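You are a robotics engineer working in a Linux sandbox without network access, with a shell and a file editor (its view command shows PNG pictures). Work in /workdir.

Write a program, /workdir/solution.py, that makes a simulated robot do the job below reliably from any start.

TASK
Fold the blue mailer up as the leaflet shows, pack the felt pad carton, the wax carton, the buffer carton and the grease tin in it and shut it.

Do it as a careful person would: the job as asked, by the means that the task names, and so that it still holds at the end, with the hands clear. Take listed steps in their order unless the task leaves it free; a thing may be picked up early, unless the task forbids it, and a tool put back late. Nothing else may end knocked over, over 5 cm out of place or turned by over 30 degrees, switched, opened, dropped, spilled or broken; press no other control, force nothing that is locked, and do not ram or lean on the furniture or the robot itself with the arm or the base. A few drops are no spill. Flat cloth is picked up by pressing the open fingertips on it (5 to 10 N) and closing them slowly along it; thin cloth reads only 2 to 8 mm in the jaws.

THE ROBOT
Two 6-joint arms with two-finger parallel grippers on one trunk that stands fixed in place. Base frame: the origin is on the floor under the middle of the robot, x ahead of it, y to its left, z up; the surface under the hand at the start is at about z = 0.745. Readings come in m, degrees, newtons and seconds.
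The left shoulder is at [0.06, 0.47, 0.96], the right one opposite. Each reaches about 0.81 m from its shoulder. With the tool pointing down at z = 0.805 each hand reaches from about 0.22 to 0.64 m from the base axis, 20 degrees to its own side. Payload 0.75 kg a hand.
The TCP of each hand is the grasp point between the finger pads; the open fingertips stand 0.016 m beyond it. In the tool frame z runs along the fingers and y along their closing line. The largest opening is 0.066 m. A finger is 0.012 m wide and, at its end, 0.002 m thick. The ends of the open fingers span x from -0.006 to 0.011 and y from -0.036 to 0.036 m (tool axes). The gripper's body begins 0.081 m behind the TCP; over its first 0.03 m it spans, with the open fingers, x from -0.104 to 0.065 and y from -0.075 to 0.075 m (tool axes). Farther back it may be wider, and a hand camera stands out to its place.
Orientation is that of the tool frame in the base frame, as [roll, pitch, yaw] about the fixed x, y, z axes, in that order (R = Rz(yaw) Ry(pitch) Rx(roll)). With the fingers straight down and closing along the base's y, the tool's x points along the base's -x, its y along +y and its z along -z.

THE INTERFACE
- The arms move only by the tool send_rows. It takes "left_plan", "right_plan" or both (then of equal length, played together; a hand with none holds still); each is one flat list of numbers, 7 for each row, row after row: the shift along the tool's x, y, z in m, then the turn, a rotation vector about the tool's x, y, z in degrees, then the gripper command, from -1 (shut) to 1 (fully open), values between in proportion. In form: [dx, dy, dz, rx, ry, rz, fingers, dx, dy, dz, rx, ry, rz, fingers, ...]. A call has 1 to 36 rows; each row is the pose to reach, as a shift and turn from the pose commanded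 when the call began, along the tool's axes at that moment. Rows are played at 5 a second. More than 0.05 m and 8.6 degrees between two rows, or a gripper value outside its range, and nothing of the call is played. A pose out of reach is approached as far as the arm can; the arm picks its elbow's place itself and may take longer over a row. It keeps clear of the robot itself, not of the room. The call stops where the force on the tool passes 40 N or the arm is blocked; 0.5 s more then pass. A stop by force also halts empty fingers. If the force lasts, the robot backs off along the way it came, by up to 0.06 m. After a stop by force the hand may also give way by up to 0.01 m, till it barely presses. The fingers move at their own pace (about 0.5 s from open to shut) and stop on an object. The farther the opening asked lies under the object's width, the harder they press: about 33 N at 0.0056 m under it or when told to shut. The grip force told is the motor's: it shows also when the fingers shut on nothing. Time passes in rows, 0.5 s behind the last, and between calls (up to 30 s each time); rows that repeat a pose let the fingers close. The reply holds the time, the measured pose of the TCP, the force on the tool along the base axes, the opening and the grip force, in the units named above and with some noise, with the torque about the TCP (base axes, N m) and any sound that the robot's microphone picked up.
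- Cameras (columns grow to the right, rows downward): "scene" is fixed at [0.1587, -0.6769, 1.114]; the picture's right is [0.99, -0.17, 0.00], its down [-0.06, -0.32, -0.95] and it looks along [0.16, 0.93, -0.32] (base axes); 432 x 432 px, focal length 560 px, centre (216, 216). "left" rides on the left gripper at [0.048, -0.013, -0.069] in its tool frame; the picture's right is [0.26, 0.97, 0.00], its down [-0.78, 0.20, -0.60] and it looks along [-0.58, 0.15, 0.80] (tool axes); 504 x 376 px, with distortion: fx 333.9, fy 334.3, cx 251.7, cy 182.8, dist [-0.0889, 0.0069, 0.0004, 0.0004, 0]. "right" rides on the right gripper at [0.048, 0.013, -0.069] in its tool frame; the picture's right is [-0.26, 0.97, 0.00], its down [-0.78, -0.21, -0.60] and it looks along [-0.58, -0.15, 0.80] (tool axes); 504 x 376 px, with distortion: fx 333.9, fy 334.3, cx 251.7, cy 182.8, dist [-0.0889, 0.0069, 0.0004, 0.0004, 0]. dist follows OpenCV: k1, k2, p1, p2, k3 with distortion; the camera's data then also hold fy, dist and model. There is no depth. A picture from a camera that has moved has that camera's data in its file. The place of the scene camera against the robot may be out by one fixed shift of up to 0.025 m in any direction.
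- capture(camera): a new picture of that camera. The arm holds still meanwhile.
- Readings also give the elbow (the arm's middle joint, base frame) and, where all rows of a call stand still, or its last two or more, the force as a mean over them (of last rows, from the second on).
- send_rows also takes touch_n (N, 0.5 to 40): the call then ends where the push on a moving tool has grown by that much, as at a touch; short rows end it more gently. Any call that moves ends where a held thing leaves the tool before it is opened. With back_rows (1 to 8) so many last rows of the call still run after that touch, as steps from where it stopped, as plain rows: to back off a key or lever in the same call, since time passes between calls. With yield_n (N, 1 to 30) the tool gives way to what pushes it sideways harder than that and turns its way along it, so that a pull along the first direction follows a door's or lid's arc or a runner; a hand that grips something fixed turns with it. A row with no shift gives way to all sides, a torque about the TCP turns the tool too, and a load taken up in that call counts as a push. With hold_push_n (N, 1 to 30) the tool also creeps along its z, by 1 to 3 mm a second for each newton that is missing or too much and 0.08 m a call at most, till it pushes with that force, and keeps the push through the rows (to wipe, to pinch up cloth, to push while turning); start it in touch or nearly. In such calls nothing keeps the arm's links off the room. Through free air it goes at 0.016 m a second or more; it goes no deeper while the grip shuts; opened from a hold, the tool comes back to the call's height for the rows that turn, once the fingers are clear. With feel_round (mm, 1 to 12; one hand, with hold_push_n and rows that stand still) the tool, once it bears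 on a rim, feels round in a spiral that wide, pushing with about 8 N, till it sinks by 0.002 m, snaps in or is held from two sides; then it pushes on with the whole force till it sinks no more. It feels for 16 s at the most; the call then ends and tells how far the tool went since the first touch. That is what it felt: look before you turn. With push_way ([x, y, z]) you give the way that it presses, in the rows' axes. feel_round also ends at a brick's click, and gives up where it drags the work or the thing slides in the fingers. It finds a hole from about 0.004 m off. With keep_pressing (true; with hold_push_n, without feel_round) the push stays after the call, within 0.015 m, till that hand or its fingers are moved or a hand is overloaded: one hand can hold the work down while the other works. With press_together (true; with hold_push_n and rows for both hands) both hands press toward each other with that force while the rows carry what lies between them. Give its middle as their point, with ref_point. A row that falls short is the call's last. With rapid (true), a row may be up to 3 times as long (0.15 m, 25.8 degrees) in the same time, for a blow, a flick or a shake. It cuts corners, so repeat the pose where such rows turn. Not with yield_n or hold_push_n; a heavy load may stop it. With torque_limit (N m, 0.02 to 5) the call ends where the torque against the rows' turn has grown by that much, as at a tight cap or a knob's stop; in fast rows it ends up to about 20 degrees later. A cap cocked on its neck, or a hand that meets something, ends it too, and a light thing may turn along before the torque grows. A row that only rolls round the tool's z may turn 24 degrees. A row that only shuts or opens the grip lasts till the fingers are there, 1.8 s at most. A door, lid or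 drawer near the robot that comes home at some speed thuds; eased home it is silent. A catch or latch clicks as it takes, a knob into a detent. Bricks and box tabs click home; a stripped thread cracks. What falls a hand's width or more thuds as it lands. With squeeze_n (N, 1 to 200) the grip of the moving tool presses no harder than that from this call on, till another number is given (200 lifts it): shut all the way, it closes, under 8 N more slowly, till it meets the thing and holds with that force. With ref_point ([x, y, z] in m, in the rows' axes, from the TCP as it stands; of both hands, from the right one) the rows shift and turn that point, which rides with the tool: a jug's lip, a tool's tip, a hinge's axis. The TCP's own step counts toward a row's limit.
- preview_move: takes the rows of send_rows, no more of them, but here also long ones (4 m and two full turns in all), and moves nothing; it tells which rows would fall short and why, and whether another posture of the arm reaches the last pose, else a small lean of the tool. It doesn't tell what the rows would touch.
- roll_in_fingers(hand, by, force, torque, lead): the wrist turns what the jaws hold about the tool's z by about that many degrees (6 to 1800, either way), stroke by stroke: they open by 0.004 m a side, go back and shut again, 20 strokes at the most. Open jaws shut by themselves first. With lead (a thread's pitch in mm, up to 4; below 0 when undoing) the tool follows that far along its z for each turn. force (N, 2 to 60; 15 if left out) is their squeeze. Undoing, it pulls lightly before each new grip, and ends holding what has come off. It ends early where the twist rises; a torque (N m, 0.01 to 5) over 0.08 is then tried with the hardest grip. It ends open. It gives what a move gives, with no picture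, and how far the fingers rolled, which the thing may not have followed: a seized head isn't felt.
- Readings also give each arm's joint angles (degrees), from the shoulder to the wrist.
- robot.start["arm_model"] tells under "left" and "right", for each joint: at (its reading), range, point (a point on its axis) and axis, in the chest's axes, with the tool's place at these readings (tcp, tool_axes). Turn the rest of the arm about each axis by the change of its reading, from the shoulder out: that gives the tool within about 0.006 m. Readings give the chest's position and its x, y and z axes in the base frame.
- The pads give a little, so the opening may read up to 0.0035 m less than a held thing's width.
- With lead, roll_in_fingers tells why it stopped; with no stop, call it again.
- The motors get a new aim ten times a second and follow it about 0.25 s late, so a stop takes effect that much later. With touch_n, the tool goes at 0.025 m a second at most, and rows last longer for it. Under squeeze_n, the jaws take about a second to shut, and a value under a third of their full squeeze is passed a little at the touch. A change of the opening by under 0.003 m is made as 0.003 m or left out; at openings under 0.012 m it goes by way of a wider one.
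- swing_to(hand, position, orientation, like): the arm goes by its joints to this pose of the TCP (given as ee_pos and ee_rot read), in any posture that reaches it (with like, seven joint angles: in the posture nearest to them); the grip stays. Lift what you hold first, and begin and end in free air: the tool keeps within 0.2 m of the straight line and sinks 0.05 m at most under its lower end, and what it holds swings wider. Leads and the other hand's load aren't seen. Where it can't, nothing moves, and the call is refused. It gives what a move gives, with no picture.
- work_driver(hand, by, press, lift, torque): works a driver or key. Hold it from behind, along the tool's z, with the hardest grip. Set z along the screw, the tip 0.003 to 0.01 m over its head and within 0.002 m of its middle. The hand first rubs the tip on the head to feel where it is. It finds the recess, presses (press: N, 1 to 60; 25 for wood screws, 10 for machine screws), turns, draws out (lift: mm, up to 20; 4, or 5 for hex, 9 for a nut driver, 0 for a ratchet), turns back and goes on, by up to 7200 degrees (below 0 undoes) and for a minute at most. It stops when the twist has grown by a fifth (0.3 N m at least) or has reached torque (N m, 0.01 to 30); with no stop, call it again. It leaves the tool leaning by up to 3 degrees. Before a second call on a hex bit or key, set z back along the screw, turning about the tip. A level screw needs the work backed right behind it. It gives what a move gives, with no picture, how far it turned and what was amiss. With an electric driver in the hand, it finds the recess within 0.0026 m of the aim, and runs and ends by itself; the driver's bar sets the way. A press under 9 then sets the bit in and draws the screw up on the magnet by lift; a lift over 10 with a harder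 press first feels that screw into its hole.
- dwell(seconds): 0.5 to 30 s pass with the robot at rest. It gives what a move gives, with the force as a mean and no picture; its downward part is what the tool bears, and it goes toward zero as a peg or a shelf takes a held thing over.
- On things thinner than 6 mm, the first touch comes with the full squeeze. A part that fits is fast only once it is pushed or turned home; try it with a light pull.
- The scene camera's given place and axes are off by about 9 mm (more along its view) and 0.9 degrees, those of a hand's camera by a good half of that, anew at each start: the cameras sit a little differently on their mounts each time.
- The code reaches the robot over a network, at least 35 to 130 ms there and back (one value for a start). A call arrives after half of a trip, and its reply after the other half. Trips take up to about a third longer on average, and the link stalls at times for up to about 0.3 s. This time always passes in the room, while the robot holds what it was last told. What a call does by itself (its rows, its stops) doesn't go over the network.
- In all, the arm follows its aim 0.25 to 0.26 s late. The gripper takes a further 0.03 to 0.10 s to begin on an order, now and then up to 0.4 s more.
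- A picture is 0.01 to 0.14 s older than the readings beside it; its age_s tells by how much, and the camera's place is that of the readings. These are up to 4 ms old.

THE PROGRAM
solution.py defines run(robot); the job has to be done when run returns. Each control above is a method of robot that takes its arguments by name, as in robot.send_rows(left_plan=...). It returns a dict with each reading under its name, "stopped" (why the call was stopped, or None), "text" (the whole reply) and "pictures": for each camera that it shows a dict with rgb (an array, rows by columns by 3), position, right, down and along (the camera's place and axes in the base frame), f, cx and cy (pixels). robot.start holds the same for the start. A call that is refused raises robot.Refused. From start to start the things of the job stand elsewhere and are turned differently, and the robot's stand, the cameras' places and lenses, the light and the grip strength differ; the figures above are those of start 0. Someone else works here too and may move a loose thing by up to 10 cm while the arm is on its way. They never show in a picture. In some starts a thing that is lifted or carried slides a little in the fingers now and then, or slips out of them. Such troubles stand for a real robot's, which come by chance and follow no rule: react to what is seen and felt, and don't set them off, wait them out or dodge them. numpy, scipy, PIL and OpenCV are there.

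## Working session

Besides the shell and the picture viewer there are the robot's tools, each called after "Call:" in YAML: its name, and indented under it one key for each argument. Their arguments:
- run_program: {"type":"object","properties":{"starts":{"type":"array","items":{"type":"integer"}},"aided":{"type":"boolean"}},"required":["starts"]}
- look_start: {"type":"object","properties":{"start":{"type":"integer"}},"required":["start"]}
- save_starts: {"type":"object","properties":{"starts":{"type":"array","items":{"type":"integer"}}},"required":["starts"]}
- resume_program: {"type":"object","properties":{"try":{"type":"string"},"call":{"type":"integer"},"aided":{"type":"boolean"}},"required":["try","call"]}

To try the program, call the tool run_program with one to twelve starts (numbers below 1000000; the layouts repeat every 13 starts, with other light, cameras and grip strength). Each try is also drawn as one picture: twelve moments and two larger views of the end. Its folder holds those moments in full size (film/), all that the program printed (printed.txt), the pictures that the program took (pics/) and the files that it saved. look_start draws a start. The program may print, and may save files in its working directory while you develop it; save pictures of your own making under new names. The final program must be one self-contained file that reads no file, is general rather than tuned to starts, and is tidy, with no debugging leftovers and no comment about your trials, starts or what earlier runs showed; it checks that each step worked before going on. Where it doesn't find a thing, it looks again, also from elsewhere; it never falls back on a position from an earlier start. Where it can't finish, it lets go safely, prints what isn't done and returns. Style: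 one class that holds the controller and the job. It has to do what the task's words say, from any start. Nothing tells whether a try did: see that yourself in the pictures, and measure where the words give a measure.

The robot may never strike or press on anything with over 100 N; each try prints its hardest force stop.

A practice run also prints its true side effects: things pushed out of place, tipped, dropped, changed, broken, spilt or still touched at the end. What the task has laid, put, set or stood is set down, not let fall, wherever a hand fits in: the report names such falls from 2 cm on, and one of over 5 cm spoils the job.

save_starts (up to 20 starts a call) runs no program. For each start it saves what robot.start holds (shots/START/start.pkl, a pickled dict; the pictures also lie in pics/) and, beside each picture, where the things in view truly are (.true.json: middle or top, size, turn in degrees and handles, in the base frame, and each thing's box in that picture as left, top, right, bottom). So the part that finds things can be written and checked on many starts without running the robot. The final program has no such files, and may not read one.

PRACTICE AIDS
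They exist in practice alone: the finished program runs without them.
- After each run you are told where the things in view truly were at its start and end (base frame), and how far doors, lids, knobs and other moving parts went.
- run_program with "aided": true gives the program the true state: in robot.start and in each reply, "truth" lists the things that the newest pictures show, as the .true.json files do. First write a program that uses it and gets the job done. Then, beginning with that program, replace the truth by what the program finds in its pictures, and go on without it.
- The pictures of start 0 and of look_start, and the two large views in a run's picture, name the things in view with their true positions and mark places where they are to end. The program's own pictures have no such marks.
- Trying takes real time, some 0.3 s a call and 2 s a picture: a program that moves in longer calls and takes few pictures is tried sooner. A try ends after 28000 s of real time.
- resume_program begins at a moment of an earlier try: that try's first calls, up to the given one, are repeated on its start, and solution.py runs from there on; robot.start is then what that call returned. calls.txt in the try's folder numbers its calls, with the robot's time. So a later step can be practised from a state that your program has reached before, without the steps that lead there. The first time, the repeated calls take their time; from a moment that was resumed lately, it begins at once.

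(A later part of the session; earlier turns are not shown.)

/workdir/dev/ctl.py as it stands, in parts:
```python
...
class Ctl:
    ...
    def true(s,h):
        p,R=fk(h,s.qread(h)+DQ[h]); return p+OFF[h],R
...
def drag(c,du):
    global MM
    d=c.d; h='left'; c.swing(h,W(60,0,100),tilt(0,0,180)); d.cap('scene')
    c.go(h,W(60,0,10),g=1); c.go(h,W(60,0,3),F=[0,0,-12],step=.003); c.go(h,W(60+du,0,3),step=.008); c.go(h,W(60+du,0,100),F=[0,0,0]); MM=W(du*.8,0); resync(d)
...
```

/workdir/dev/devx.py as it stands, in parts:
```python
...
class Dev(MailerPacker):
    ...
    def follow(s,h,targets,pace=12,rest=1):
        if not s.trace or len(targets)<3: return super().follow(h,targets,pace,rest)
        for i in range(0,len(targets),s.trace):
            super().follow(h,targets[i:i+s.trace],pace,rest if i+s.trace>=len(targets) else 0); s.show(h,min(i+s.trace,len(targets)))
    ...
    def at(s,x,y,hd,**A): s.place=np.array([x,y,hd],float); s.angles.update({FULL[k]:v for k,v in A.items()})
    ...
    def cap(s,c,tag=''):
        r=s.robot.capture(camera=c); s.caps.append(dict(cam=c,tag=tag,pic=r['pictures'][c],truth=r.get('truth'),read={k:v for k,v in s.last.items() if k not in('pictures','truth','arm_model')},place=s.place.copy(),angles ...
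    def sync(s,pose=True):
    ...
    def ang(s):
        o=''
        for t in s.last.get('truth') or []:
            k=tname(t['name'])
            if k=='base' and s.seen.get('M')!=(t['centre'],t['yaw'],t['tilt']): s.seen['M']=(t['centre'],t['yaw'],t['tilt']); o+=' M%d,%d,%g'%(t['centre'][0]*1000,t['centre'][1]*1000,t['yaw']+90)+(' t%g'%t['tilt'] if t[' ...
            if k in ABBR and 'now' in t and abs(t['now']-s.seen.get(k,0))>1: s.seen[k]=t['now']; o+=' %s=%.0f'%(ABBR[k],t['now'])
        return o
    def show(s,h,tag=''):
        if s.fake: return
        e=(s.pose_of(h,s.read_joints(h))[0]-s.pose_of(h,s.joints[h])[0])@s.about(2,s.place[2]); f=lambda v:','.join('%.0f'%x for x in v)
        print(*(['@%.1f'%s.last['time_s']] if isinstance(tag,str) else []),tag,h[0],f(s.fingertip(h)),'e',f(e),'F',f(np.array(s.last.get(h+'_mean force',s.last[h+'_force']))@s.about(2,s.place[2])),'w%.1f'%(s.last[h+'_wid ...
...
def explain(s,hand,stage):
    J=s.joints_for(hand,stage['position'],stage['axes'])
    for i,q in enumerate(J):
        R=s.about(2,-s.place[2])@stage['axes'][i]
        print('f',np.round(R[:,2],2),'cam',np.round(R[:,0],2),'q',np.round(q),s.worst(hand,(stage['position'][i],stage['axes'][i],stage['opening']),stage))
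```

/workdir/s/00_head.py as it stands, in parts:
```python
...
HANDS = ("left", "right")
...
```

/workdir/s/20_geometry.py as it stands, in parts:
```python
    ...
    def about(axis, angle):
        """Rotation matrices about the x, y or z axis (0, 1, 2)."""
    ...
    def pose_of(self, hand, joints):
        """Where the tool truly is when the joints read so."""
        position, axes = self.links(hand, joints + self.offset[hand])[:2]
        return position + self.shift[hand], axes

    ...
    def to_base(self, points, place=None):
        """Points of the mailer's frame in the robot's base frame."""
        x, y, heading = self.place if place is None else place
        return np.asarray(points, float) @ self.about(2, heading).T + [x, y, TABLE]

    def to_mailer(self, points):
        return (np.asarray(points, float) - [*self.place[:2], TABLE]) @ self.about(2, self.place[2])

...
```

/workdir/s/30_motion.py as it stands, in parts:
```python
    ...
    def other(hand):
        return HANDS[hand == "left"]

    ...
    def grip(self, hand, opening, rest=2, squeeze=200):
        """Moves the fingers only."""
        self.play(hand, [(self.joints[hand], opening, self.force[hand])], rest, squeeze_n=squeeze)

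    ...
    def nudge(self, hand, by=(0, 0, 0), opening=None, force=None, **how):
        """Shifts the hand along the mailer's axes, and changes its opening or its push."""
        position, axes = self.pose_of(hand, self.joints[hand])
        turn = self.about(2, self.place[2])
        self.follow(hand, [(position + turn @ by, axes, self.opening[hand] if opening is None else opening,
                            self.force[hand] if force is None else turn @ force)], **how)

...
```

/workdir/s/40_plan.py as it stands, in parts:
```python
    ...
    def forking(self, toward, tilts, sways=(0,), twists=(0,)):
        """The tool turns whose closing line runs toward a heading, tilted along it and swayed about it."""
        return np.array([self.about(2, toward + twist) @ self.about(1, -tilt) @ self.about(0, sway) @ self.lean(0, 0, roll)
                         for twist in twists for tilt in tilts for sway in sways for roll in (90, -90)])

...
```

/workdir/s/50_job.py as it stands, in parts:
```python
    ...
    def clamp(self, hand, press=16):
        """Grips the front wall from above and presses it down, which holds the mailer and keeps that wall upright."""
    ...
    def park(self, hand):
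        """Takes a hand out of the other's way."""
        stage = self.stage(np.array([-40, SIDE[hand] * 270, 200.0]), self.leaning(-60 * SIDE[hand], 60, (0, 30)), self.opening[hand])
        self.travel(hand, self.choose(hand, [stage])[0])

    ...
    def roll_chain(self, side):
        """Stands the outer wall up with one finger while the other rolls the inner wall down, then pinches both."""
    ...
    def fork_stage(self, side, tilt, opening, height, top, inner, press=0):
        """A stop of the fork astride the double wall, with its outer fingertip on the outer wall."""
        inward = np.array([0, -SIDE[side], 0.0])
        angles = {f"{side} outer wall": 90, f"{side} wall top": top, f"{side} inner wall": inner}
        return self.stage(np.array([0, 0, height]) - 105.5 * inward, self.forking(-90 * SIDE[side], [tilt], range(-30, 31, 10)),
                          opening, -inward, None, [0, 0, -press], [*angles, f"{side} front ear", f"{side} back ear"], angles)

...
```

```bash
cd /workdir; cat s/50_job.py; cat dev/devx.py; cat dev/e33.py; cat dev/mk2.sh
```

```text
    # ---- holding and folding ----

    def hold(self, hand, spots, turns, press=18, opening=OPEN / 2, angles=None):
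        """Pins the blank to the table with one hand, at whichever of the spots suits it best."""
        points = np.repeat([[u, v, CARD] for u, v in spots], len(turns), 0)
        turns = np.tile(turns, (len(spots), 1, 1))
        way = self.choose(hand, [self.stage(points + [0, 0, up], turns, opening, [0, 0, -1.0], back=back, angles=angles)
                                 for up, back in ((30, 50), (8, 0), (0, 0))])
        self.travel(hand, way[0])
        self.follow(hand, way[1:2], pace=20, rest=1)
        self.follow(hand, [(*way[2][:3], np.array([0, 0, -press]))], pace=5, rest=2)

    def clamp(self, hand, press=16):
        """Grips the front wall from above and presses it down, which holds the mailer and keeps that wall upright."""
        turns = self.forking(0, [0], range(-50, 51, 10))
        points = np.repeat([[-63, SIDE[hand] * v, 48] for v in (22, 35)], len(turns), 0)
        turns = np.tile(turns, (2, 1, 1))
        way = self.choose(hand, [self.stage(points, turns, 44, back=back, touch=["front wall"]) for back in (60, 0)])
        self.travel(hand, way[0])
        self.follow(hand, way[1:], rest=1)
        self.grip(hand, 0, 3)
        self.nudge(hand, force=(0, 0, -press), rest=2)
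        self.angles["front wall"] = 90

    def release(self, hand, back=60, up=40):
        """Lifts a hand off and draws it back along its fingers."""
        position, axes = self.pose_of(hand, self.joints[hand])
        self.follow(hand, [(position + [0, 0, 8], axes, self.opening[hand], np.zeros(3)),
                           (position + [0, 0, up] - back * axes[:, 2], axes, self.opening[hand], np.zeros(3))], 25, 0)

    def park(self, hand):
        """Takes a hand out of the other's way."""
        stage = self.stage(np.array([-40, SIDE[hand] * 270, 200.0]), self.leaning(-60 * SIDE[hand], 60, (0, 30)), self.opening[hand])
        self.travel(hand, self.choose(hand, [stage])[0])

    def fold_ear(self, hand, side, end):
        """Sweeps an ear in, far past square, so that it stays near square when it springs back."""
        name, sign = f"{side} {end} ear", SIDE[side]
        spot = (93.5 if end == "back" else -93.5, sign * 143)
        start = self.angles[name]
        turns = self.leaning(-90 * sign, 100, (15, 61))
        point, push = self.underside(name, *spot, {name: start - 25})
        stages = [self.stage(point, turns, push=push, back=back, facing=-0.3) for back in (45, 0)]
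        for angle in np.linspace(start, 155, 11):
            point, push = self.underside(name, *spot, {name: angle})
            stages.append(self.stage(point, turns, push=push, force=push * max(angle, 0) / 50, touch=[name],
                                     angles={name: angle}, facing=np.interp(angle, [0, 120], [0, 0.35])))
        way = self.choose(hand, stages)
        self.travel(hand, way[0])
        self.follow(hand, way[1:])
        self.follow(hand, [(*stop[:3], np.zeros(3)) for stop in way[::-1]], pace=20, rest=0)
        self.angles[name] = 80

    def push_panel(self, hand, name, spot, start, end, turns, force=0.0, at=None):
        """Pushes a panel with the shut fingers from one angle to another, and comes back the same way."""
        stages = []
        for angle in np.linspace(start, end, int(abs(end - start) / 15) + 2):
            point, push = self.underside(at or name, *spot, {name: angle})
            if not stages:
                stages.append(self.stage(point, turns, push=push, back=40, facing=0))
            stages.append(self.stage(point, turns, push=push, force=push * force * (angle - start) / (end - start),
                                     touch=[at or name], angles={name: max(angle, self.angles[name])}, facing=0.1))
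        way = self.choose(hand, stages)
        self.travel(hand, way[0])
        self.follow(hand, way[1:])
        self.follow(hand, [(*stop[:3], np.zeros(3)) for stop in way[::-1]], pace=20, rest=0)

    def chain(self, side, outer, bend):
        return {f"{side} outer wall": outer, f"{side} wall top": bend * 0.3, f"{side} inner wall": bend * 0.7}

    def lift_chain(self, side, press=5):
        """Catches the inner wall's edge with a fingertip, and curls the side up."""
        hand, sign, name = side, SIDE[side], f"{side} inner wall"
        inward, toward = np.array([0, -sign, 0.0]), -90 * sign
        touch = list(self.chain(side, 0, 0))
        edge = np.array([0, sign * 238.6, 0])
        upright = self.forking(toward, [7])
        stages = [self.stage(edge - 4 * inward + [0, 0, z], upright, OPEN, -inward, inward, facing=-1) for z in (40, 6, -2)]
        for lift in (0, 5, 10, 20, 30, 45, 60, 75, 90, 105, 120, 135):
            outer = np.interp(lift, [0, 45, 135], [0, 7, 42])
            angles = self.chain(side, outer, lift - outer)
            point, push = self.underside(name, 0, sign * np.interp(lift, [30, 75], [238, 222]), angles)
            turns = self.forking(toward, [np.interp(lift, [30, 135], [7, 45])], (0,) if lift < 45 else range(-20, 21, 10))
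            force = np.interp(lift, [0, 30, 60], [press, press, 0]) * inward + push * np.interp(lift, [0, 5, 135], [0, 1.5, 3])
            stages.append(self.stage(point, turns, OPEN, -inward, inward, force, touch, angles, facing=-1))
        way = self.choose(hand, stages)
        self.travel(hand, way[0])
        self.follow(hand, way[1:2], rest=0)
        self.follow(hand, [(*way[2][:3], np.array([0, 0, -2.0]))], pace=4)
        lift = self.pose_of(hand, self.read_joints(hand))[0][2] - way[2][0][2] - 2
        way = [(stop[0] + [0, 0, lift], *stop[1:]) for stop in way[3:]]
        self.follow(hand, [(*way[0][:3], way[0][3] + [0, 0, -1])], pace=3, rest=2)
        self.follow(hand, way[1:])
        self.follow(hand, [(*stop[:3], np.zeros(3)) for stop in way[:4:-1]], pace=20, rest=0)
        self.nudge(hand, -25 * inward + [0, 0, 50], pace=20, rest=0)
        self.angles.update(self.chain(side, 25, 35))

    def curl_chain(self, side):
        """Goes under the lifted inner wall with the shut fingers and curls the side, so that it stays well open."""
        sign, name = SIDE[side], f"{side} inner wall"
        inward, stages = np.array([0, -sign, 0.0]), []
        turns = self.forking(-90 * sign, [45], twists=range(-30, 31, 10))
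        for outer, bend, reach in ((0, 8, 238), (2, 22, 231), (6, 36, 225), (13, 46, 220), (25, 56, 216),
                                   (40, 64, 215), (58, 70, 215)):
            angles = self.chain(side, outer, bend)
            point, push = self.underside(name, 0, sign * reach, angles)
            if not stages:
                stages.append(self.stage(point - 15 * inward, turns, 0, inward, back=30))
            stages.append(self.stage(point - push, turns, 0, inward, None, push * bend / 30, list(angles), angles))
        way = self.choose(side, stages)
        self.travel(side, way[0])
        self.follow(side, way[1:])
        self.follow(side, [(*stop[:3], np.zeros(3)) for stop in way[:3:-1]], pace=20, rest=0)
        self.nudge(side, -40 * inward + [0, 0, 10], pace=20, rest=0)
        self.angles.update(self.chain(side, 28, 33))

    def stand_chain(self, side):
        """Stands the outer wall up with level fingers, whose sloping sides end bearing on its ridge."""
        sign, name = SIDE[side], f"{side} inner wall"
        inward, stages = np.array([0, -sign, 0.0]), []
        touch = [*self.chain(side, 0, 0), f"{side} front ear", f"{side} back ear"]
        for outer, bend, tilt, force in ((14, 33, 60, 0), (28, 33, 66, 0), (43, 35, 72, 1), (58, 38, 78, 2),
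                                         (74, 40, 83, 3), (90, 45, 86, 5), (91, 60, 86, 7), (91, 74, 86, 9)):
            angles = self.chain(side, outer, bend)
            point, push = self.underside(name, -6, sign * 190, angles)
            turns = np.array([self.lean(-90 * sign + twist, tilt, 180) for twist in (-10, 0, 10)])
            if not stages:
                stages.append(self.stage(point, turns, 64, push=push, back=30, facing=-1))
            stages.append(self.stage(point, turns, 64, push=push, force=push * force + inward * 2 * (bend > 50), touch=touch,
                                     angles=angles if outer > 28 else None, facing=-1))
        way = self.choose(side, stages)
        self.travel(side, way[0])
        self.follow(side, way[1:])
        self.nudge(side, force=5.5 * inward + [0, 0, -13], rest=2)
        self.angles.update(self.chain(side, 91, 74))

    def lock_side(self, side):
        """The other hand rolls the inner wall down; then the ridge is pressed till the tabs click."""
        other, sign, name = self.other(side), SIDE[side], f"{side} inner wall"
        self.release(other, 20, 40)
        turns, stages = self.leaning(90 * sign, 40, (25, 50)), []
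        for top, inner, force in ((25, 25, 0), (28, 45, 1), (32, 62, 2), (36, 76, 3), (40, 88, 3), (45, 100, 3), (50, 110, 4),
                                  (53, 119, 5), (56, 124, 7)):
            angles = {f"{side} wall top": top, name: inner}
            point, push = self.underside(name, -10, sign * 228, angles)
            stages.append(self.stage(point, turns, push=push, force=force * push, touch=[name], angles=angles, facing=0.2))
        way = self.choose(other, stages)
        self.travel(other, way[0])
        self.follow(other, way[1:], rest=2)
        self.show(other, 'pushed'); self.show(side, 'ridge')
        self.nudge(side, force=(0, -8 * sign, -15), rest=1)
        self.nudge(other, force=(0, 10 * sign, 0), rest=2)
        self.show(other, 'pushed')
        for press in (20, 25, 29):
            self.nudge(side, force=(0, -9 * sign, -press), rest=2)
            self.show(side, 'press')
            if "click" in self.last["text"]:
                break

    def roll_chain(self, side):
        """Stands the outer wall up with one finger while the other rolls the inner wall down, then pinches both."""
        hand, sign, name = side, SIDE[side], f"{side} inner wall"
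        inward, toward = np.array([0, -sign, 0.0]), -90 * sign
        touch = [*self.chain(side, 0, 0), f"{side} front ear", f"{side} back ear"]
        stages = []
        for outer, bend, opening in ((0, 8, 0), (2, 22, 0), (6, 36, 0), (13, 46, 0), (22, 54, 10), (33, 62, 30),
                                     (45, 70, 50), (56, 80, OPEN), (72, 84, OPEN), (90, 90, OPEN)):
            angles = self.chain(side, outer, bend)
            point, push = self.underside(name, 0, sign * np.interp(bend, [8, 50], [238, 218]), angles)
            turns = self.forking(toward, [45], range(-30, 31, 10))
            if not stages:
                stages.append(self.stage(point - 15 * inward, turns, 0, inward, back=30))
            stages.append(self.stage(point, turns, opening, inward, None,
                                     push * bend / 40 + inward * max(outer - 56, 0) / 10, touch, angles))
        way = self.choose(hand, stages + self.pinch_stages(side))
        self.travel(hand, way[0])
        self.follow(hand, way[1:], rest=3)

    def fork_stage(self, side, tilt, opening, height, top, inner, press=0):
        """A stop of the fork astride the double wall, with its outer fingertip on the outer wall."""
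        inward = np.array([0, -SIDE[side], 0.0])
        angles = {f"{side} outer wall": 90, f"{side} wall top": top, f"{side} inner wall": inner}
        return self.stage(np.array([0, 0, height]) - 105.5 * inward, self.forking(-90 * SIDE[side], [tilt], range(-30, 31, 10)),
                          opening, -inward, None, [0, 0, -press], [*angles, f"{side} front ear", f"{side} back ear"], angles)

    def pinch_stages(self, side):
        return [self.fork_stage(side, *stop) for stop in ((38, 60, 22, 20, 85), (30, 51, 22, 20, 100), (22, 40, 24, 20, 118),
                (15, 30, 26, 22, 125), (8, 20, 28, 35, 124), (3, 12, 28, 50, 122), (0, 4, 28, 58, 122))]

    def hold_ears(self, side):
        """Lays a finger on the top edge of each of a side's ears and draws them together, which rights both walls."""
        sign, down = SIDE[side], np.array([0, 0, -1.0])
        turns = np.array([self.lean(-90 * sign + twist, 85, 180) for twist in (-8, 0, 8)])
        touch = [f"{side} front ear", f"{side} back ear"]
        way = self.choose(side, [self.stage([0, sign * 93, z], turns, 65, push=down, back=back, touch=touch, facing=-1)
                                 for z, back in ((90, 30), (76, 0), (64, 0))])
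        self.travel(side, way[0])
        self.follow(side, way[1:2], rest=1)
        self.settle(side)
        self.follow(side, [(*way[2][:3], 10 * down)], pace=4, rest=2)
        self.show(side, 'on ears')
        self.grip(side, 40, 4, 10)
        self.show(side, 'drawn')

import pickle,time,sys,copy,base64,zlib
KEEP=('offset','shift','bias','slack','force','opening','sent','joints','place','angles','obstacles')
ABBR={'front wall':'fw','back wall':'bw','lid':'lid','flap':'flap','base':'base'}
for sd in HANDS:
    for k,v in {'back ear':'be','front ear':'fe','wing':'w','outer wall':'ow','wall top':'wt','inner wall':'iw'}.items(): ABBR[sd+' '+k]=sd[0]+v
FULL={v:k for k,v in ABBR.items()}
def tname(n): return 'base' if n=='blue mailer' else n[12:].replace('lid wing','wing').replace('tuck ','') if n.startswith('blue mailer') else None
CEN={'base':(0,0),'back wall':(94.1,0),'front wall':(-93.9,0),'lid':(186.5,0),'flap':(275.5,0)}
for sd,sg in SIDE.items():
    for k,v in {'back ear':(92.6,127.6),'front ear':(-92.6,127.6),'wing':(187,116.3),'outer wall':(0,135.9),'wall top':(0,171.7),'inner wall':(0,207.1)}.items(): CEN[sd+' '+k]=(v[0],sg*v[1])
class Dev(MailerPacker):
    def __init__(s,robot):
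        super().__init__(robot); s.caps=[]; s.seen={}; s.fake=type(robot).__name__=='Fake'; np.set_printoptions(suppress=True,linewidth=200)
        s.states={}; s.trace=False
        if STATE: s.__dict__.update(pickle.loads(zlib.decompress(base64.b64decode(STATE)))); s.keep()
        if STATE and s.fake:
            robot.c={h:[s.sent[h][0]/1000,s.sent[h][1]] for h in HANDS}; robot.g={h:s.opening[h]/33-1 for h in HANDS}; s.last=robot.rep()
    def keep(s): s.states[s.last['time_s']]=copy.deepcopy({k:getattr(s,k) for k in KEEP if hasattr(s,k)})
    def play(s,*a,**k):
        try: super().play(*a,**k)
        finally: s.keep()
    def follow(s,h,targets,pace=12,rest=1):
        if not s.trace or len(targets)<3: return super().follow(h,targets,pace,rest)
        for i in range(0,len(targets),s.trace):
            super().follow(h,targets[i:i+s.trace],pace,rest if i+s.trace>=len(targets) else 0); s.show(h,min(i+s.trace,len(targets)))
    def cal4(s):
        s.offset={'left':np.array([0.68,0.65,-0.65,-3.04,1.9,-1.74]),'right':np.array([2.5,1.68,-1.55,-7.36,0.78,-2.97])}; s.shift['left']=np.array([3.4,-3.3,0])
    def at(s,x,y,hd,**A): s.place=np.array([x,y,hd],float); s.angles.update({FULL[k]:v for k,v in A.items()})
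    def rehome(s,dz=8):
        for h in HANDS:
            p,R=s.pose_of(h,s.read_joints(h)); q=s.joints_for(h,p+[0,0,dz],R); p,R=s.aim(h,q,np.zeros(3))
            s.opening[h]=min(66,s.last[h+'_width']*1000)
            s.last=s.robot.swing_to(hand=h,position=(p/1000).tolist(),orientation=Rotation.from_matrix(R).as_euler('xyz',degrees=True).tolist(),like=np.insert(q,2,0).tolist()); s.sent[h]=(p,R); s.joints[h]=q
    def cap(s,c,tag=''):
        r=s.robot.capture(camera=c); s.caps.append(dict(cam=c,tag=tag,pic=r['pictures'][c],truth=r.get('truth'),read={k:v for k,v in s.last.items() if k not in('pictures','truth','arm_model')},place=s.place.copy(),angles=dict(s.angles))); s.last={**s.last,'truth':r.get('truth')}; s.keep(); return r
    def sync(s,pose=True):
        T={tname(t['name']):t for t in s.last.get('truth') or []}; T={k:t for k,t in T.items() if k in PANELS}
        for k,t in T.items():
            if 'now' in t: s.angles[k]=t['now']
        def known(k): return k=='base' or (k in T and known(PANELS[k][0]))
        F=s.fold(s.angles); K=[k for k in T if known(k) and (k=='base' or T[k]['centre'][2]<.80)]
        if len(K)<3 or not pose: return
        A=np.array([F[k][0]@[*CEN[k],1.5]+F[k][1] for k in K])[:,:2]; B=np.array([T[k]['centre'][:2] for k in K])*1000; a=A-A.mean(0); b=B-B.mean(0)
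        hd=np.degrees(np.arctan2((a[:,0]*b[:,1]-a[:,1]*b[:,0]).sum(),(a*b).sum())); s.place=np.array([*(B.mean(0)-s.about(2,hd)[:2,:2]@A.mean(0)),hd])
    def ang(s):
        o=''
        for t in s.last.get('truth') or []:
            k=tname(t['name'])
            if k=='base' and s.seen.get('M')!=(t['centre'],t['yaw'],t['tilt']): s.seen['M']=(t['centre'],t['yaw'],t['tilt']); o+=' M%d,%d,%g'%(t['centre'][0]*1000,t['centre'][1]*1000,t['yaw']+90)+(' t%g'%t['tilt'] if t['tilt'] else '')
            if k in ABBR and 'now' in t and abs(t['now']-s.seen.get(k,0))>1: s.seen[k]=t['now']; o+=' %s=%.0f'%(ABBR[k],t['now'])
        return o
    def show(s,h,tag=''):
        if s.fake: return
        e=(s.pose_of(h,s.read_joints(h))[0]-s.pose_of(h,s.joints[h])[0])@s.about(2,s.place[2]); f=lambda v:','.join('%.0f'%x for x in v)
        print(*(['@%.1f'%s.last['time_s']] if isinstance(tag,str) else []),tag,h[0],f(s.fingertip(h)),'e',f(e),'F',f(np.array(s.last.get(h+'_mean force',s.last[h+'_force']))@s.about(2,s.place[2])),'w%.1f'%(s.last[h+'_width']*1000),s.ang(),*[l for l in s.last['text'].split('\n') if 'sound' in l.lower() or 'click' in l or 'heard' in l])
    def choose(s,hand,stages,onward=False):
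        s.stg=stages; return super().choose(hand,stages,onward)
    def worst(s,hand,stop,stage):
        other=HANDS[hand=='left']; C={**s.obstacles,other:s.hand_cloud(*s.pose_of(other,s.joints[other]),s.opening[other])}
        for n,(R,t) in s.fold({**s.angles,**(stage['angles'] or {})}).items():
            p=s.panel_points[n]@R.T+t; C[ABBR[n]]=s.to_base(p[p[:,2]>6])
        o=[]
        for n,p in C.items():
            if len(p):
                l=(p-stop[0])@stop[1]; f,b=s.hand_distance(*l.T,stop[2]); o+=[(b.min(),n+':b%s'%np.round(l[b.argmin()]).astype(int))]+([] if FULL.get(n,n) in stage['touch'] else [(f.min()+5,n+':f')])
        return ' '.join('%s %.0f'%(n,g) for g,n in sorted(o)[:2])
    def note(s,hand,way,gaps,cost):
        if not s.fake: return
        def d(R):
            R=s.about(2,-s.place[2])@R; az=np.degrees(np.arctan2(R[1,2],R[0,2])); t=np.degrees(np.arccos(min(1,-R[2,2]))); M=s.lean(az,t,0).T@R
            return '%.0f/%.0f/%.0f'%(az,t,-np.degrees(np.arctan2(M[1,0],M[0,0])))
        print(sys._getframe(3).f_code.co_name,hand[0],'cost %.0f'%cost,'gap',*['%.0f'%min(g,40) for g in gaps],'|',*[d(way[i][1]) for i in sorted({0,len(way)//3,2*len(way)//3,len(way)-1})],*([s.worst(hand,way[np.argmin(gaps)],s.stg[np.argmin(gaps)])] if min(gaps)<10 else []))
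def run(robot):
    s=Dev(robot)
    try: exp(s)
    except RuntimeError as e:
        print('ERR',e); s.cap('scene'); print(s.ang())
        if s.fake: raise
    finally: pickle.dump(s.states,open('states.pkl','wb')); pickle.dump(s.caps,open('caps.pkl','wb')); pickle.dump([({}, {k:v for k,v in s.last.items() if k!='pictures'})],open('log.pkl','wb'))
def explain(s,hand,stage):
    J=s.joints_for(hand,stage['position'],stage['axes'])
    for i,q in enumerate(J):
        R=s.about(2,-s.place[2])@stage['axes'][i]
        print('f',np.round(R[:,2],2),'cam',np.round(R[:,0],2),'q',np.round(q),s.worst(hand,(stage['position'][i],stage['axes'][i],stage['opening']),stage))
def exp(s):
    s.cap('scene'); s.sync(); print(s.ang()); h='left'; s.trace=2
    if s.fake: s.at(410,157,-1,low=6,lwt=42,liw=3)
    s.roll_chain(h); s.show(h,'rolled'); s.grip(h,0,5); s.show(h,'pinch'); s.cap('left'); s.cap('right')
#!/bin/bash
# mk2.sh experiment.py [RUN [CALL]] -> solution.py (dev build, with the controller state of that moment inlined), then dry run
cd /workdir; cat s/[0-8]*.py dev/devx.py "$1" > solution.py
python3 - $2 $3 <<'P' >> solution.py
import sys,glob,pickle,base64,zlib,os
st=''
if len(sys.argv)>1:
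    d=glob.glob(f'/workdir/runs/{int(sys.argv[1]):03d}_*')[0]; L=[l.split() for l in open(d+'/calls.txt') if l.split()[0].isdigit()]
    c=sys.argv[2] if len(sys.argv)>2 else L[-1][0]; t=[float(l[1]) for l in L if l[0]==c][0]
    if os.path.exists(d+'/states.pkl'):
        S=pickle.load(open(d+'/states.pkl','rb')); k=max(x for x in S if x<=t+.06); st=base64.b64encode(zlib.compress(pickle.dumps(S[k]))).decode(); print('state at',k,'for',os.path.basename(d),'call',c,'time',t,file=sys.stderr)
print(f'STATE={st!r}')
P
python3 dev/dry2.py ${START:-4} $2
```

View /workdir/start0/pics/000_scene.png

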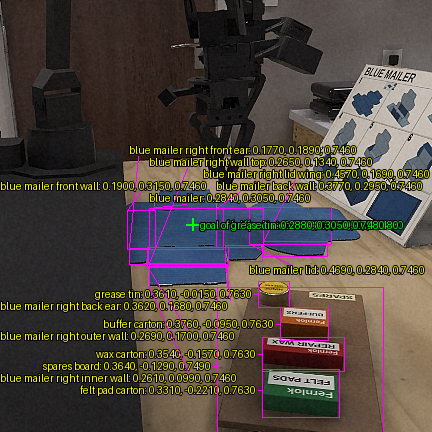

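```bash
cd /workdir; ls runs | tail -5; ls runs/065_start4 runs/065_start4/film runs/065_start4/pics; tail -30 runs/065_start4/printed.txt; cat dev/sheet.py; cat dev/e32.py
```

```text
061_start4
062_start4
063_start4
064_start4
065_start4
runs/065_start4:
calls.txt
caps.pkl
film
film.png
log.pkl
pics
printed.txt
solution.py
states.pkl

runs/065_start4/film:
00_404s.png
01_404s.png
02_415s.png
03_415s.png
04_418s.png
05_418s.png
06_431s.png
07_431s.png
08_455s.png
09_455s.png
10_463s.png
11_463s.png

runs/065_start4/pics:
306_right.json
306_right.png
307_scene.json
307_scene.png
310_scene.json
310_scene.png
317_scene.json
317_scene.png
326_left.json
326_left.png
335_left.json
335_left.png
 M408,158,1 row=90 riw=98 rfe=90 rwt=81 rbe=90 lid=-2 fw=88 bw=87 lbe=77
 M406,158,0
@431.4 hold r -63,-34,49 e 0,1,1 F -1,-0,15 w2.5  M410,158,0 lfe=80
@449.4 lift l 2,211,107 e 2,2,0 F -1,-1,-5 w65.6  M410,157,-1 liw=4 lwt=42 low=9
@462.8 lift l 3,211,107 e 3,2,-0 F -0,-0,-6 w65.6  low=6
import sys,pickle,cv2,numpy as np,glob
def sheet(run,sel=None,cols=3,scale=1.0,gamma=1.0,out='/tmp/a.png'):
    d=glob.glob(f'/workdir/runs/{int(run):03d}_*')[0]
    C=pickle.load(open(d+'/caps.pkl','rb'))
    idx=list(range(len(C))) if sel is None else sel
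    ims=[]
    for i in idx:
        c=C[i]; im=c['pic']['rgb'][:,:,::-1]
        if c['cam']!='scene' and c['pic']['down'][2]>0: im=im[::-1,::-1]
        if c['cam']=='scene': im=cv2.resize(np.ascontiguousarray(im),(376,376),interpolation=cv2.INTER_AREA); im=np.pad(im,((0,0),(64,64),(0,0)))
        im=(255*(im/255.)**gamma).astype(np.uint8); im=cv2.resize(im,None,fx=scale,fy=scale,interpolation=cv2.INTER_CUBIC if scale>1 else cv2.INTER_AREA)
        cv2.putText(im,f"{i} {c['cam'][0]} {c['tag']}",(3,14),0,0.5,(0,255,255),1); ims.append(im)
    while len(ims)%cols: ims.append(np.zeros_like(ims[0]))
    cv2.imwrite(out,np.vstack([np.hstack(ims[r:r+cols]) for r in range(0,len(ims),cols)]))
if __name__=='__main__':
    a=sys.argv
    sel=None if len(a)<3 or a[2]=='all' else list(eval(a[2]))
    sheet(a[1],sel,int(a[3]) if len(a)>3 else 3,float(a[4]) if len(a)>4 else 1,float(a[5]) if len(a)>5 else 1)
def exp(s):
    s.cap('scene'); s.sync(); print(s.ang())
    if s.fake: s.at(408,158,1,fw=87,bw=87,row=90,rwt=81,riw=98)
    s.grip('right',50); s.nudge('right',(0,0,75),pace=15); s.cap('scene'); s.sync(); print(s.ang())
    s.park('left'); s.clamp('right')
    s.show('right','hold'); s.cap('scene'); s.sync()
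    for k in range(2):
        s.lift_chain('left'); s.cap('left'); s.show('left','lift'); s.sync()
```

```bash
cd /workdir; python3 - <<'P'
import re
p='s/50_job.py'; t=open(p).read()
t=t.replace("turns = self.forking(toward, [45], range(-30, 31, 10))\n            if not stages:","turns = self.forking(toward, [45], range(-30, 31, 10), range(-20, 21, 10) if outer < 50 else [0])\n            if not stages:")
open(p,'w').write(t)
P
dev/mk2.sh dev/e33.py 65 277
```

```text
roll_chain l cost 222 gap 40 21 38 40 40 40 40 40 40 40 12 3 -0 -5 -7 0 1 1 | -90/45/-90 -76/46/-100 -71/31/-107 0/20/-180 lw:b[-104  -16 -109] -6 lid:b[-87 -30 -88] 8
dry ok: robot 17 s, cpu 0.4 s, max rotvec step 5.4state at 462.8 for 065_start4 call 277 time 462.9
```

```bash
cd /workdir; cat > /tmp/e.py <<'P'
def exp(s):
    s.cap('scene'); s.sync(); print(s.ang()); h='left'; s.trace=2
    if s.fake: s.at(410,157,-1,low=6,lwt=42,liw=3)
    print(s.angles)
    st=s.fork_stage(h,22,40,24,20,118); explain(s,h,st)
    st=s.fork_stage(h,38,60,22,20,85); explain(s,h,st)
P
dev/mk2.sh /tmp/e.py 65 277 2>&1 | cut -c1-200
```

```text
state at 462.8 for 065_start4 call 277 time 462.9

{'base': 0.0, 'front wall': 88.6, 'back wall': 87.5, 'lid': -1.1, 'flap': -0.0, 'left front ear': 80.5, 'left back ear': 77.5, 'left wing': -31, 'left outer wall': 6, 'left wall top': 42, 'left inner 
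f [-0.5  -0.32 -0.8 ] cam [ 0.87 -0.19 -0.46] q [ 18.  42.  87.  31.  76. 181.] lw:b[  12   13 -148] -22 lid:b[ 16  41 -97] -14
f [-0.5  -0.32 -0.8 ] cam [-0.87  0.19  0.46] q [18. 43. 86. 31. 76.  1.] lw:b[ -10   -8 -150] -25 lid:b[-12 -41 -97] -14
f [-0.34 -0.35 -0.87] cam [ 0.94 -0.13 -0.32] q [ 19.  35.  97.  32.  63. 180.] lw:b[ 46  10 -86] -16 lid:b[ 40  22 -74] -8
f [-0.34 -0.35 -0.87] cam [-0.94  0.13  0.32] q [19. 36. 96. 32. 63. -0.] lw:b[ -45    1 -118] -12 lid:b[ -28  -35 -104] -5
f [-0.17 -0.37 -0.91] cam [ 0.98 -0.07 -0.16] q [ 20.  29. 106.  34.  49. 178.] lw:b[ 58  19 -72] -7 lid:b[ 55  24 -71] -6
f [-0.17 -0.37 -0.91] cam [-0.98  0.07  0.16] q [ 20.  30. 105.  34.  50.  -2.] lw:b[ -67   -4 -119] -18 lid:b[-49 -31 -87] 9
f [ 0.   -0.37 -0.93] cam [1. 0. 0.] q [ 22.  25. 115.  38.  35. 175.] lid:b[ 69  24 -60] 4 lw:b[ 69  26 -64] 4
f [ 0.   -0.37 -0.93] cam [-1. -0.  0.] q [ 21.  25. 114.  38.  36.  -4.] lw:b[ -94   -3 -121] -18 lid:b[-67 -35 -87] 13
f [ 0.17 -0.37 -0.91] cam [0.98 0.07 0.16] q [ 24.  21. 123.  46.  21. 169.] lid:b[ 81  24 -48] 16 lw:b[ 82  26 -51] 17
f [ 0.17 -0.37 -0.91] cam [-0.98 -0.07 -0.16] q [ 24.  21. 122.  45.  22. -10.] lw:b[-108  -18 -104] -4 lid:b[-86 -39 -84] 17
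f [ 0.34 -0.35 -0.87] cam [0.94 0.13 0.32] q [ 27.  19. 130.  77.   8. 141.] fw:f 25 lw:b[ 93  26 -36] 28
f [ 0.34 -0.35 -0.87] cam [-0.94 -0.13 -0.32] q [ 27.  19. 130.  74.   8. -36.] lw:b[-123  -29  -86] 11 liw:b[ 43  -1 -45] 19
f [ 0.5  -0.32 -0.8 ] cam [0.87 0.19 0.46] q [ 32.  19. 136. 178.  10.  44.] fw:f 16 liw:b[-27   1 -51] 30
f [ 0.5  -0.32 -0.8 ] cam [-0.87 -0.19 -0.46] q [  31.   19.  135.  177.    9. -135.] liw:b[ 31  -1 -51] 13 lwt:b[ 31  -1 -51] 13
f [-0.5  -0.53 -0.68] cam [ 0.87 -0.31 -0.39] q [ 13.  43.  90.  43.  77. 165.] lid:b[ 17  56 -96] -15 lw:b[ 18  55 -95] -14
f [-0.5  -0.53 -0.68] cam [-0.87  0.31  0.39] q [ 13.  43.  89.  43.  77. -15.] lid:b[-13 -56 -96] -15 lw:b[-14 -55 -95] -14
f [-0.34 -0.58 -0.74] cam [ 0.94 -0.21 -0.27] q [ 13.  36. 100.  47.  65. 161.] lw:b[ 53  14 -85] -12 lid:b[  32   70 -109] -1
f [-0.34 -0.58 -0.74] cam [-0.94  0.21  0.27] q [ 13.  37.  99.  47.  65. -19.] lw:b[ -54   -5 -112] -16 lid:b[ -29  -67 -105] -4
f [-0.17 -0.61 -0.78] cam [ 0.98 -0.11 -0.14] q [ 14.  31. 110.  54.  53. 156.] lw:b[ 64  29 -77] -1 lid:b[ 57  35 -57] 7
f [-0.17 -0.61 -0.78] cam [-0.98  0.11  0.14] q [ 14.  31. 109.  53.  53. -24.] lw:b[ -75  -12 -110] -10 lid:b[ -48  -81 -116] 15
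f [ 0.   -0.62 -0.79] cam [1. 0. 0.] q [ 15.  26. 119.  64.  41. 147.] lw:b[ 73  38 -58] 8 lid:b[ 70  42 -55] 12
f [ 0.   -0.62 -0.79] cam [-1. -0.  0.] q [ 15.  26. 118.  64.  41. -33.] lw:b[ -96  -19 -103] -3 lid:b[-67 -53 -69] 31
f [ 0.17 -0.61 -0.78] cam [0.98 0.11 0.14] q [ 17.  23. 127.  82.  31. 131.] lid:b[ 82  45 -47] 17 lw:b[ 83  48 -50] 18
f [ 0.17 -0.61 -0.78] cam [-0.98 -0.11 -0.14] q [ 16.  23. 126.  81.  31. -48.] lw:b[-116  -26  -92] 4 liw:b[ 54  -4 -31] 33
f [ 0.34 -0.58 -0.74] cam [0.94 0.21 0.27] q [ 20.  21. 134. 113.  25. 105.] lid:b[ 94  49 -36] 29 lw:b[ 93  48 -35] 29
f [ 0.34 -0.58 -0.74] cam [-0.94 -0.21 -0.27] q [ 19.  21. 133. 111.  25. -74.] liw:b[ 45  -4 -39] 25 lwt:b[ 45  -4 -39] 25
f [ 0.5  -0.53 -0.68] cam [0.87 0.31 0.39] q [ 24.  21. 140. 149.  28.  74.] fw:f 26 lwt:b[ -5   3 -30] 35
f [ 0.5  -0.53 -0.68] cam [-0.87 -0.31 -0.39] q [  24.   21.  139.  147.   28. -105.] liw:b[ 34  -4 -46] 18 lwt:b[ 34  -4 -46] 18
dry ok: robot 0 s, cpu 0.2 s, max rotvec step 0.0
```

```bash
cd /workdir; cat dev/dry2.py; python3 - <<'P'
import pickle,json
st=pickle.load(open('shots/4/start.pkl','rb'))
for j in st['arm_model']['left']['joints'] if 'joints' in st['arm_model']['left'] else st['arm_model']['left']: print(j if not isinstance(j,dict) else j['range'])
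for n in range(13):
    T=json.load(open(f'shots/{n}/pics/000_scene.true.json'))
    T=T if isinstance(T,list) else T.get('things',T)
    print(n,[(t['name'][:6],[round(x*1000) for x in t['centre'][:2]],t['yaw']) for t in T if t['name'] in('blue mailer','spares board') or 'leaf' in t['name']])
P
```

```text
import sys,pickle,runpy,os,glob,time; sys.path.insert(0,'/workdir/dev')
from kin import *
class Fake:
    class Refused(Exception): pass
    def __init__(s,n):
        s.start=pickle.load(open(f'/workdir/shots/{n}/start.pkl','rb'))
        if len(sys.argv)>2: s.start.update(pickle.load(open(glob.glob(f'/workdir/runs/{int(sys.argv[2]):03d}_*/log.pkl')[0],'rb'))[-1][1])
        s.start['truth']=None; s.s=dict(s.start); s.c={h:[np.array(s.s[h+'_ee_pos']),RPY(s.s[h+'_ee_rot'])] for h in SH}; s.g={h:s.s[h+'_width']/.033-1 for h in SH}; s.rows=0
    def rep(s):
        for h in SH: s.s[h+'_ee_pos']=list(s.c[h][0]); s.s[h+'_ee_rot']=list(toRPY(s.c[h][1])); s.s[h+'_width']=(s.g[h]+1)*.033
        return dict(s.s,stopped=None,text='')
    def swing_to(s,hand,position,orientation,like=None): s.c[hand]=[np.array(position),RPY(orientation)]; return s.rep()
    def send_rows(s,left_plan=None,right_plan=None,**k):
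        for h,pl in (('left',left_plan),('right',right_plan)):
            if pl is None: continue
            a=np.array(pl).reshape(-1,7); assert len(a)<=36 and np.isfinite(a).all(); b=np.vstack([np.zeros(7),a]); assert np.linalg.norm(np.diff(b[:,:3],axis=0),axis=1).max()<=.05
            r=Rot.from_rotvec(b[:,3:6],degrees=True); assert np.degrees((r[:-1].inv()*r[1:]).magnitude()).max()<8.6; assert abs(a[:,6]).max()<=1
            s.dv=max(getattr(s,'dv',0),np.linalg.norm(np.diff(b[:,3:6],axis=0),axis=1).max())
            p,R=s.c[h]; s.c[h]=[p+R@a[-1,:3],R@Rot.from_rotvec(a[-1,3:6],degrees=True).as_matrix()]; s.g[h]=a[-1,6]; s.rows+=len(a)+2.5
        return s.rep()
    def capture(s,camera): return {'pictures':s.start['pictures'],'text':'','stopped':None}
    def dwell(s,seconds): return s.rep()
if __name__=='__main__':
    os.chdir('/tmp'); t=time.time(); f=Fake(int(sys.argv[1])); runpy.run_path('/workdir/solution.py')['run'](f)
    print('dry ok: robot %.0f s, cpu %.1f s, max rotvec step %.1f'%(f.rows/5,time.time()-t,getattr(f,'dv',0)))
at
range
point
axis
slides
tcp
tool_axes
0 [('blue m', [284, 305], -96.0), ('spares', [364, -129], 160.0)]
1 [('blue m', [404, 181], -75.0), ('spares', [600, -284], -116.0)]
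2 [('blue m', [316, 228], -72.0), ('spares', [390, -213], -180.0)]
3 [('blue m', [377, 241], -101.0), ('spares', [389, -183], -140.0)]
4 [('blue m', [386, 152], -84.0), ('spares', [405, -249], -169.0)]
5 [('blue m', [372, 346], -95.0)]
6 [('blue m', [360, 341], -64.0), ('spares', [453, -15], -101.0)]
7 [('blue m', [340, 239], -85.0), ('spares', [445, -186], -147.0)]
8 [('blue m', [322, 92], -75.0), ('spares', [439, -308], -23.0)]
9 [('blue m', [261, 257], -102.0), ('spares', [371, -98], -102.0)]
10 [('blue m', [286, 108], -69.0), ('spares', [479, -256], -109.0)]
11 [('blue m', [374, 177], -72.0), ('spares', [433, -143], 88.0)]
12 [('blue m', [431, 313], -71.0)]
```

```bash
cd /workdir; python3 - <<'P'
import pickle,json
st=pickle.load(open('shots/4/start.pkl','rb'))
print(st['arm_model']['left']['range'])
P
cat > /tmp/e.py <<'P'
def exp(s):
    import io,contextlib
    for x,y,hd in [(410,157,0),(410,100,0),(450,100,0),(410,50,0),(450,50,0),(490,100,0),(450,100,20),(450,100,-20),(410,100,20)]:
      print('==',x,y,hd)
      for h in HANDS:
        s.at(x,y,hd,lw=0,rw=0,**{h[0]+'ow':6,h[0]+'wt':20,h[0]+'iw':20})
        o=s.other(h)
        try:
            with contextlib.redirect_stdout(io.StringIO()): s.park(h); s.clamp(o)
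            s.roll_chain(h)
        except RuntimeError as e: print(h,e)
P
dev/mk2.sh /tmp/e.py 65 277 2>&1 | cut -c1-200
```

```text
[[-175.0, 175.0], [-104.0, 70.0], [0.0, 0.0], [2.0, 178.0], [-175.0, 175.0], [-105.0, 126.0], [-175.0, 175.0]]
state at 462.8 for 065_start4 call 277 time 462.9
== 410 157 0
roll_chain l cost 339 gap 40 21 38 40 40 40 40 40 40 29 4 -5 -15 -16 -17 0 0 0 | -90/45/-90 -76/46/-100 -71/31/-107 0/20/-180 lw:b[ -92   -1 -111] -15 lid:b[-87 -30 -88] 8
roll_chain r cost 326 gap 40 21 38 40 40 40 40 40 33 29 4 -5 1 -7 -14 -14 -12 -14 | 90/45/90 90/45/90 54/36/121 -0/20/180 left:b[ 17  52 -96] -15 rw:b[-114    0  -94] 2
== 410 100 0
roll_chain l cost 318 gap 40 21 38 40 40 40 40 40 40 29 4 -5 -15 -16 0 0 0 0 | -90/45/-90 -76/46/-100 -71/31/-107 0/20/-180 lw:b[ -92    3 -111] -15 lid:b[-86 -39 -84] 17
roll_chain r cost 192 gap 40 21 38 40 40 40 40 40 40 29 4 -5 -15 1 11 10 7 7 | 90/45/90 76/46/100 71/31/107 -0/30/180 rw:b[ -92    6 -110] -14 lid:b[-84  47 -71] 25
== 450 100 0
roll_chain l cost 240 gap 40 21 38 40 40 40 40 40 40 29 4 -5 -15 1 0 0 0 0 | -90/45/-90 -76/46/-100 -71/31/-107 0/20/-180 lw:b[ -92   -6 -110] -14 lid:b[-84 -47 -71] 25
roll_chain r cost 130 gap 40 21 38 40 40 40 40 40 33 29 4 8 3 1 11 10 7 6 | 90/45/90 90/45/90 54/36/121 -0/30/180 rw:b[-112   -9  -93] 3 riw:b[ 43   1 -45] 19
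== 410 50 0
roll_chain l cost 306 gap 40 21 38 40 40 40 40 40 40 29 4 -5 -15 -16 0 0 0 0 | -90/45/-90 -76/46/-100 -71/31/-107 0/20/-180 lw:b[ -92    3 -111] -15 lid:b[-86 -39 -84] 17
roll_chain r cost 230 gap 40 21 38 40 40 40 40 40 40 29 4 -5 -15 1 0 10 7 6 | 90/45/90 76/46/100 71/31/107 -0/30/180 rw:b[ -92    6 -110] -14 lid:b[-84  47 -71] 25
== 450 50 0
roll_chain l cost 228 gap 40 21 38 40 40 40 40 40 40 29 4 -5 -15 1 0 0 9 9 | -90/45/-90 -76/46/-100 -71/31/-107 0/30/-180 lw:b[ -92   -6 -110] -14 lid:b[-84 -47 -71] 25
roll_chain r cost 167 gap 40 21 38 40 40 40 40 40 40 29 4 -5 3 1 11 10 7 6 | 90/45/90 76/46/100 54/36/121 -0/30/180 rw:b[ -89   17 -100] -4 riw:b[ 54   4 -31] 33
== 490 100 0
roll_chain l cost 172 gap 40 21 33 40 40 40 40 40 40 40 17 8 3 1 0 0 9 9 | -70/45/-90 -73/48/-109 -54/36/-121 0/30/-180 lw:b[-114    0  -94] 2 lid:b[-114  -23  -94] 2
roll_chain r cost 112 gap 40 21 38 40 40 40 40 40 33 29 4 8 3 1 11 10 7 6 | 90/45/90 90/45/90 54/36/121 -0/30/180 rw:b[-112   -9  -93] 3 riw:b[ 43   1 -45] 19
== 450 100 20
roll_chain l cost 166 gap -13 -1 17 17 28 26 39 40 40 39 28 23 18 14 12 10 9 9 | -31/52/63 -43/48/71 -41/41/49 0/30/-0 liw:f 34 lwt:f 56
roll_chain r cost 146 gap 40 21 33 40 40 40 40 40 40 32 14 8 1 -6 -2 0 0 -2 | 70/45/90 63/48/109 54/36/121 -0/20/180 rw:b[-112   -9  -93] 3 left:b[  -4   69 -120] 9
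== 450 100 -20
roll_chain l cost 143 gap 40 21 33 40 40 40 40 40 40 40 17 8 3 1 0 0 0 0 | -70/45/-90 -73/48/-109 -54/36/-121 0/20/-180 lw:b[-114    0  -94] 2 lid:b[-114  -23  -94] 2
roll_chain r cost 59 gap 5 16 22 20 40 24 29 35 40 39 28 23 18 14 12 21 20 20 | 56/46/-80 51/52/-63 41/41/-49 -0/20/0 riw:f 46 rwt:f 66
== 410 100 20
roll_chain l cost 402 gap 33 21 38 40 40 40 40 40 33 16 -2 -11 -14 -20 -17 -2 0 0 | -80/45/-90 -90/45/-90 -109/31/-73 0/20/-180 lw:b[ -68   -3 -120] -19 right:b[  43  -81 -109] 10
roll_chain r cost 94 gap 40 21 33 40 40 40 40 40 40 40 17 8 13 11 11 10 6 5 | 70/45/90 63/48/109 41/41/131 -0/30/180 left:b[-24  76 -96] 1 fw:f 11
dry ok: robot 465 s, cpu 9.2 s, max rotvec step 8.1
```

```bash
cd /workdir; cat > /tmp/e.py <<'P'
def exp(s):
    import io,contextlib
    for x,y,hd in [(410,100,25),(410,100,35),(440,100,25),(440,100,35),(440,100,45),(470,100,25),(470,100,35),(440,50,25),(440,50,35),(410,50,35),(480,150,25),(480,150,35)]:
      for h in ['left']:
        s.at(x,y,hd,lw=0,rw=0,**{h[0]+'ow':6,h[0]+'wt':20,h[0]+'iw':20})
        o=s.other(h); print(x,y,hd,end=' ')
        try:
            with contextlib.redirect_stdout(io.StringIO()): s.park(h); s.clamp(o)
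            s.roll_chain(h)
        except RuntimeError as e: print(h,e)
P
dev/mk2.sh /tmp/e.py 65 277 2>&1 | cut -c1-200
```

```text
state at 462.8 for 065_start4 call 277 time 462.9
410 100 25 roll_chain l cost 400 gap 36 16 26 40 40 40 36 28 20 12 -8 -14 -14 -20 -17 0 9 9 | -124/46/-80 -104/46/-80 -109/31/-73 0/30/-180 lw:b[ -68   -3 -120] -19 lid:b[-67 -35 -87] 13
410 100 35 roll_chain l cost 417 gap 24 16 26 31 32 39 36 28 20 12 -8 -14 -14 -14 -14 -20 0 9 | -124/46/-80 -104/46/-80 -109/31/-73 -0/30/-180 lw:b[ -68   -3 -114] -18 lid:b[-67 -19 -99] -3
440 100 25 roll_chain l cost 210 gap -18 -9 -3 7 16 23 29 31 21 32 28 23 18 14 12 10 9 9 | -43/48/71 -53/48/71 -41/41/49 0/30/-0 liw:f 40 lwt:f 61
440 100 35 roll_chain l cost 306 gap -33 -19 -11 1 10 16 22 31 13 21 28 23 18 14 12 10 9 9 | -66/46/80 -56/46/80 -41/41/49 -0/30/0 liw:f 51 lwt:f 70
440 100 45 left the right arm cannot reach there
470 100 25 roll_chain l cost 117 gap -6 8 16 23 36 30 36 40 40 39 28 23 18 14 12 10 9 9 | -43/48/71 -51/52/63 -41/41/49 0/30/-0 liw:f 40 lwt:f 61
470 100 35 left the right arm cannot reach there
440 50 25 roll_chain l cost 150 gap -7 -8 4 15 26 31 37 31 21 32 28 23 18 14 12 10 9 9 | -56/46/80 -56/46/80 -41/41/49 0/30/-0 liw:b[-31  -7  -1] 63 lw:b[ 37 168  10] 93
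440 50 35 roll_chain l cost 237 gap -29 -13 -6 9 17 21 27 28 25 28 28 23 18 14 12 10 20 20 | -70/45/90 -66/46/80 -41/41/49 0/20/-0 liw:f 47 lwt:f 73
410 50 35 roll_chain l cost 401 gap 24 16 26 31 32 39 36 28 20 12 -10 -17 -14 -14 -21 0 9 9 | -124/46/-80 -104/46/-80 -109/31/-73 -0/30/-180 lw:b[ -68   -2 -117] -20 lid:b[-67 -27 -91] 5
480 150 25 left the right arm cannot reach there
480 150 35 left the right arm cannot reach there
dry ok: robot 197 s, cpu 5.0 s, max rotvec step 7.8
```

```bash
cd /workdir; python3 - <<'P'
p='s/50_job.py'; t=open(p).read()
t=t.replace('''    def release(self''','''    def drag(self, hand, place):
        """Slides the mailer, which the hand holds, to another place."""
        position, axes = self.pose_of(hand, self.joints[hand])
        point, press, targets = self.to_mailer(position), self.force[hand], []
        for share in np.linspace(0, 1, 6)[1:]:
            between = self.place + share * (np.array(place) - self.place)
            targets.append((self.to_base(point, between), self.about(2, between[2] - self.place[2]) @ axes,
                            self.opening[hand], np.zeros(3)))
        self.nudge(hand, force=(0, 0, 0), rest=0)
        self.follow(hand, targets, pace=15, rest=2)
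        self.place = np.array(place, float)
        self.nudge(hand, force=press, rest=2)

    def release(self''')
t=t.replace("for outer, bend, opening in ((0, 8, 0), (2, 22, 0), (6, 36, 0),","for outer, bend, opening in ((2, 26, 0), (6, 36, 0),")
open(p,'w').write(t)
P
cat > dev/e33.py <<'P'
def exp(s):
    s.cap('scene'); s.sync(); print(s.ang()); h='left'
    if s.fake: s.at(410,157,-1,low=6,lwt=42,liw=3)
    s.park(h); s.drag('right',(460,90,25)); s.cap('scene'); s.sync(); s.show('right','drag'); s.trace=2
    s.roll_chain(h); s.show(h,'rolled'); s.grip(h,0,5); s.show(h,'pinch'); s.cap('left'); s.cap('right')
P
dev/mk2.sh dev/e33.py 65 277 2>&1 | cut -c1-200
```

```text
state at 462.8 for 065_start4 call 277 time 462.9

park l cost 0 gap 40 | -90/10/-90
roll_chain l cost 90 gap 4 15 20 26 20 26 33 40 40 28 24 19 14 13 12 11 10 | -43/48/71 -51/52/63 -41/41/49 0/30/-0 liw:f 34 lwt:f 63
dry ok: robot 27 s, cpu 0.6 s, max rotvec step 7.9
```

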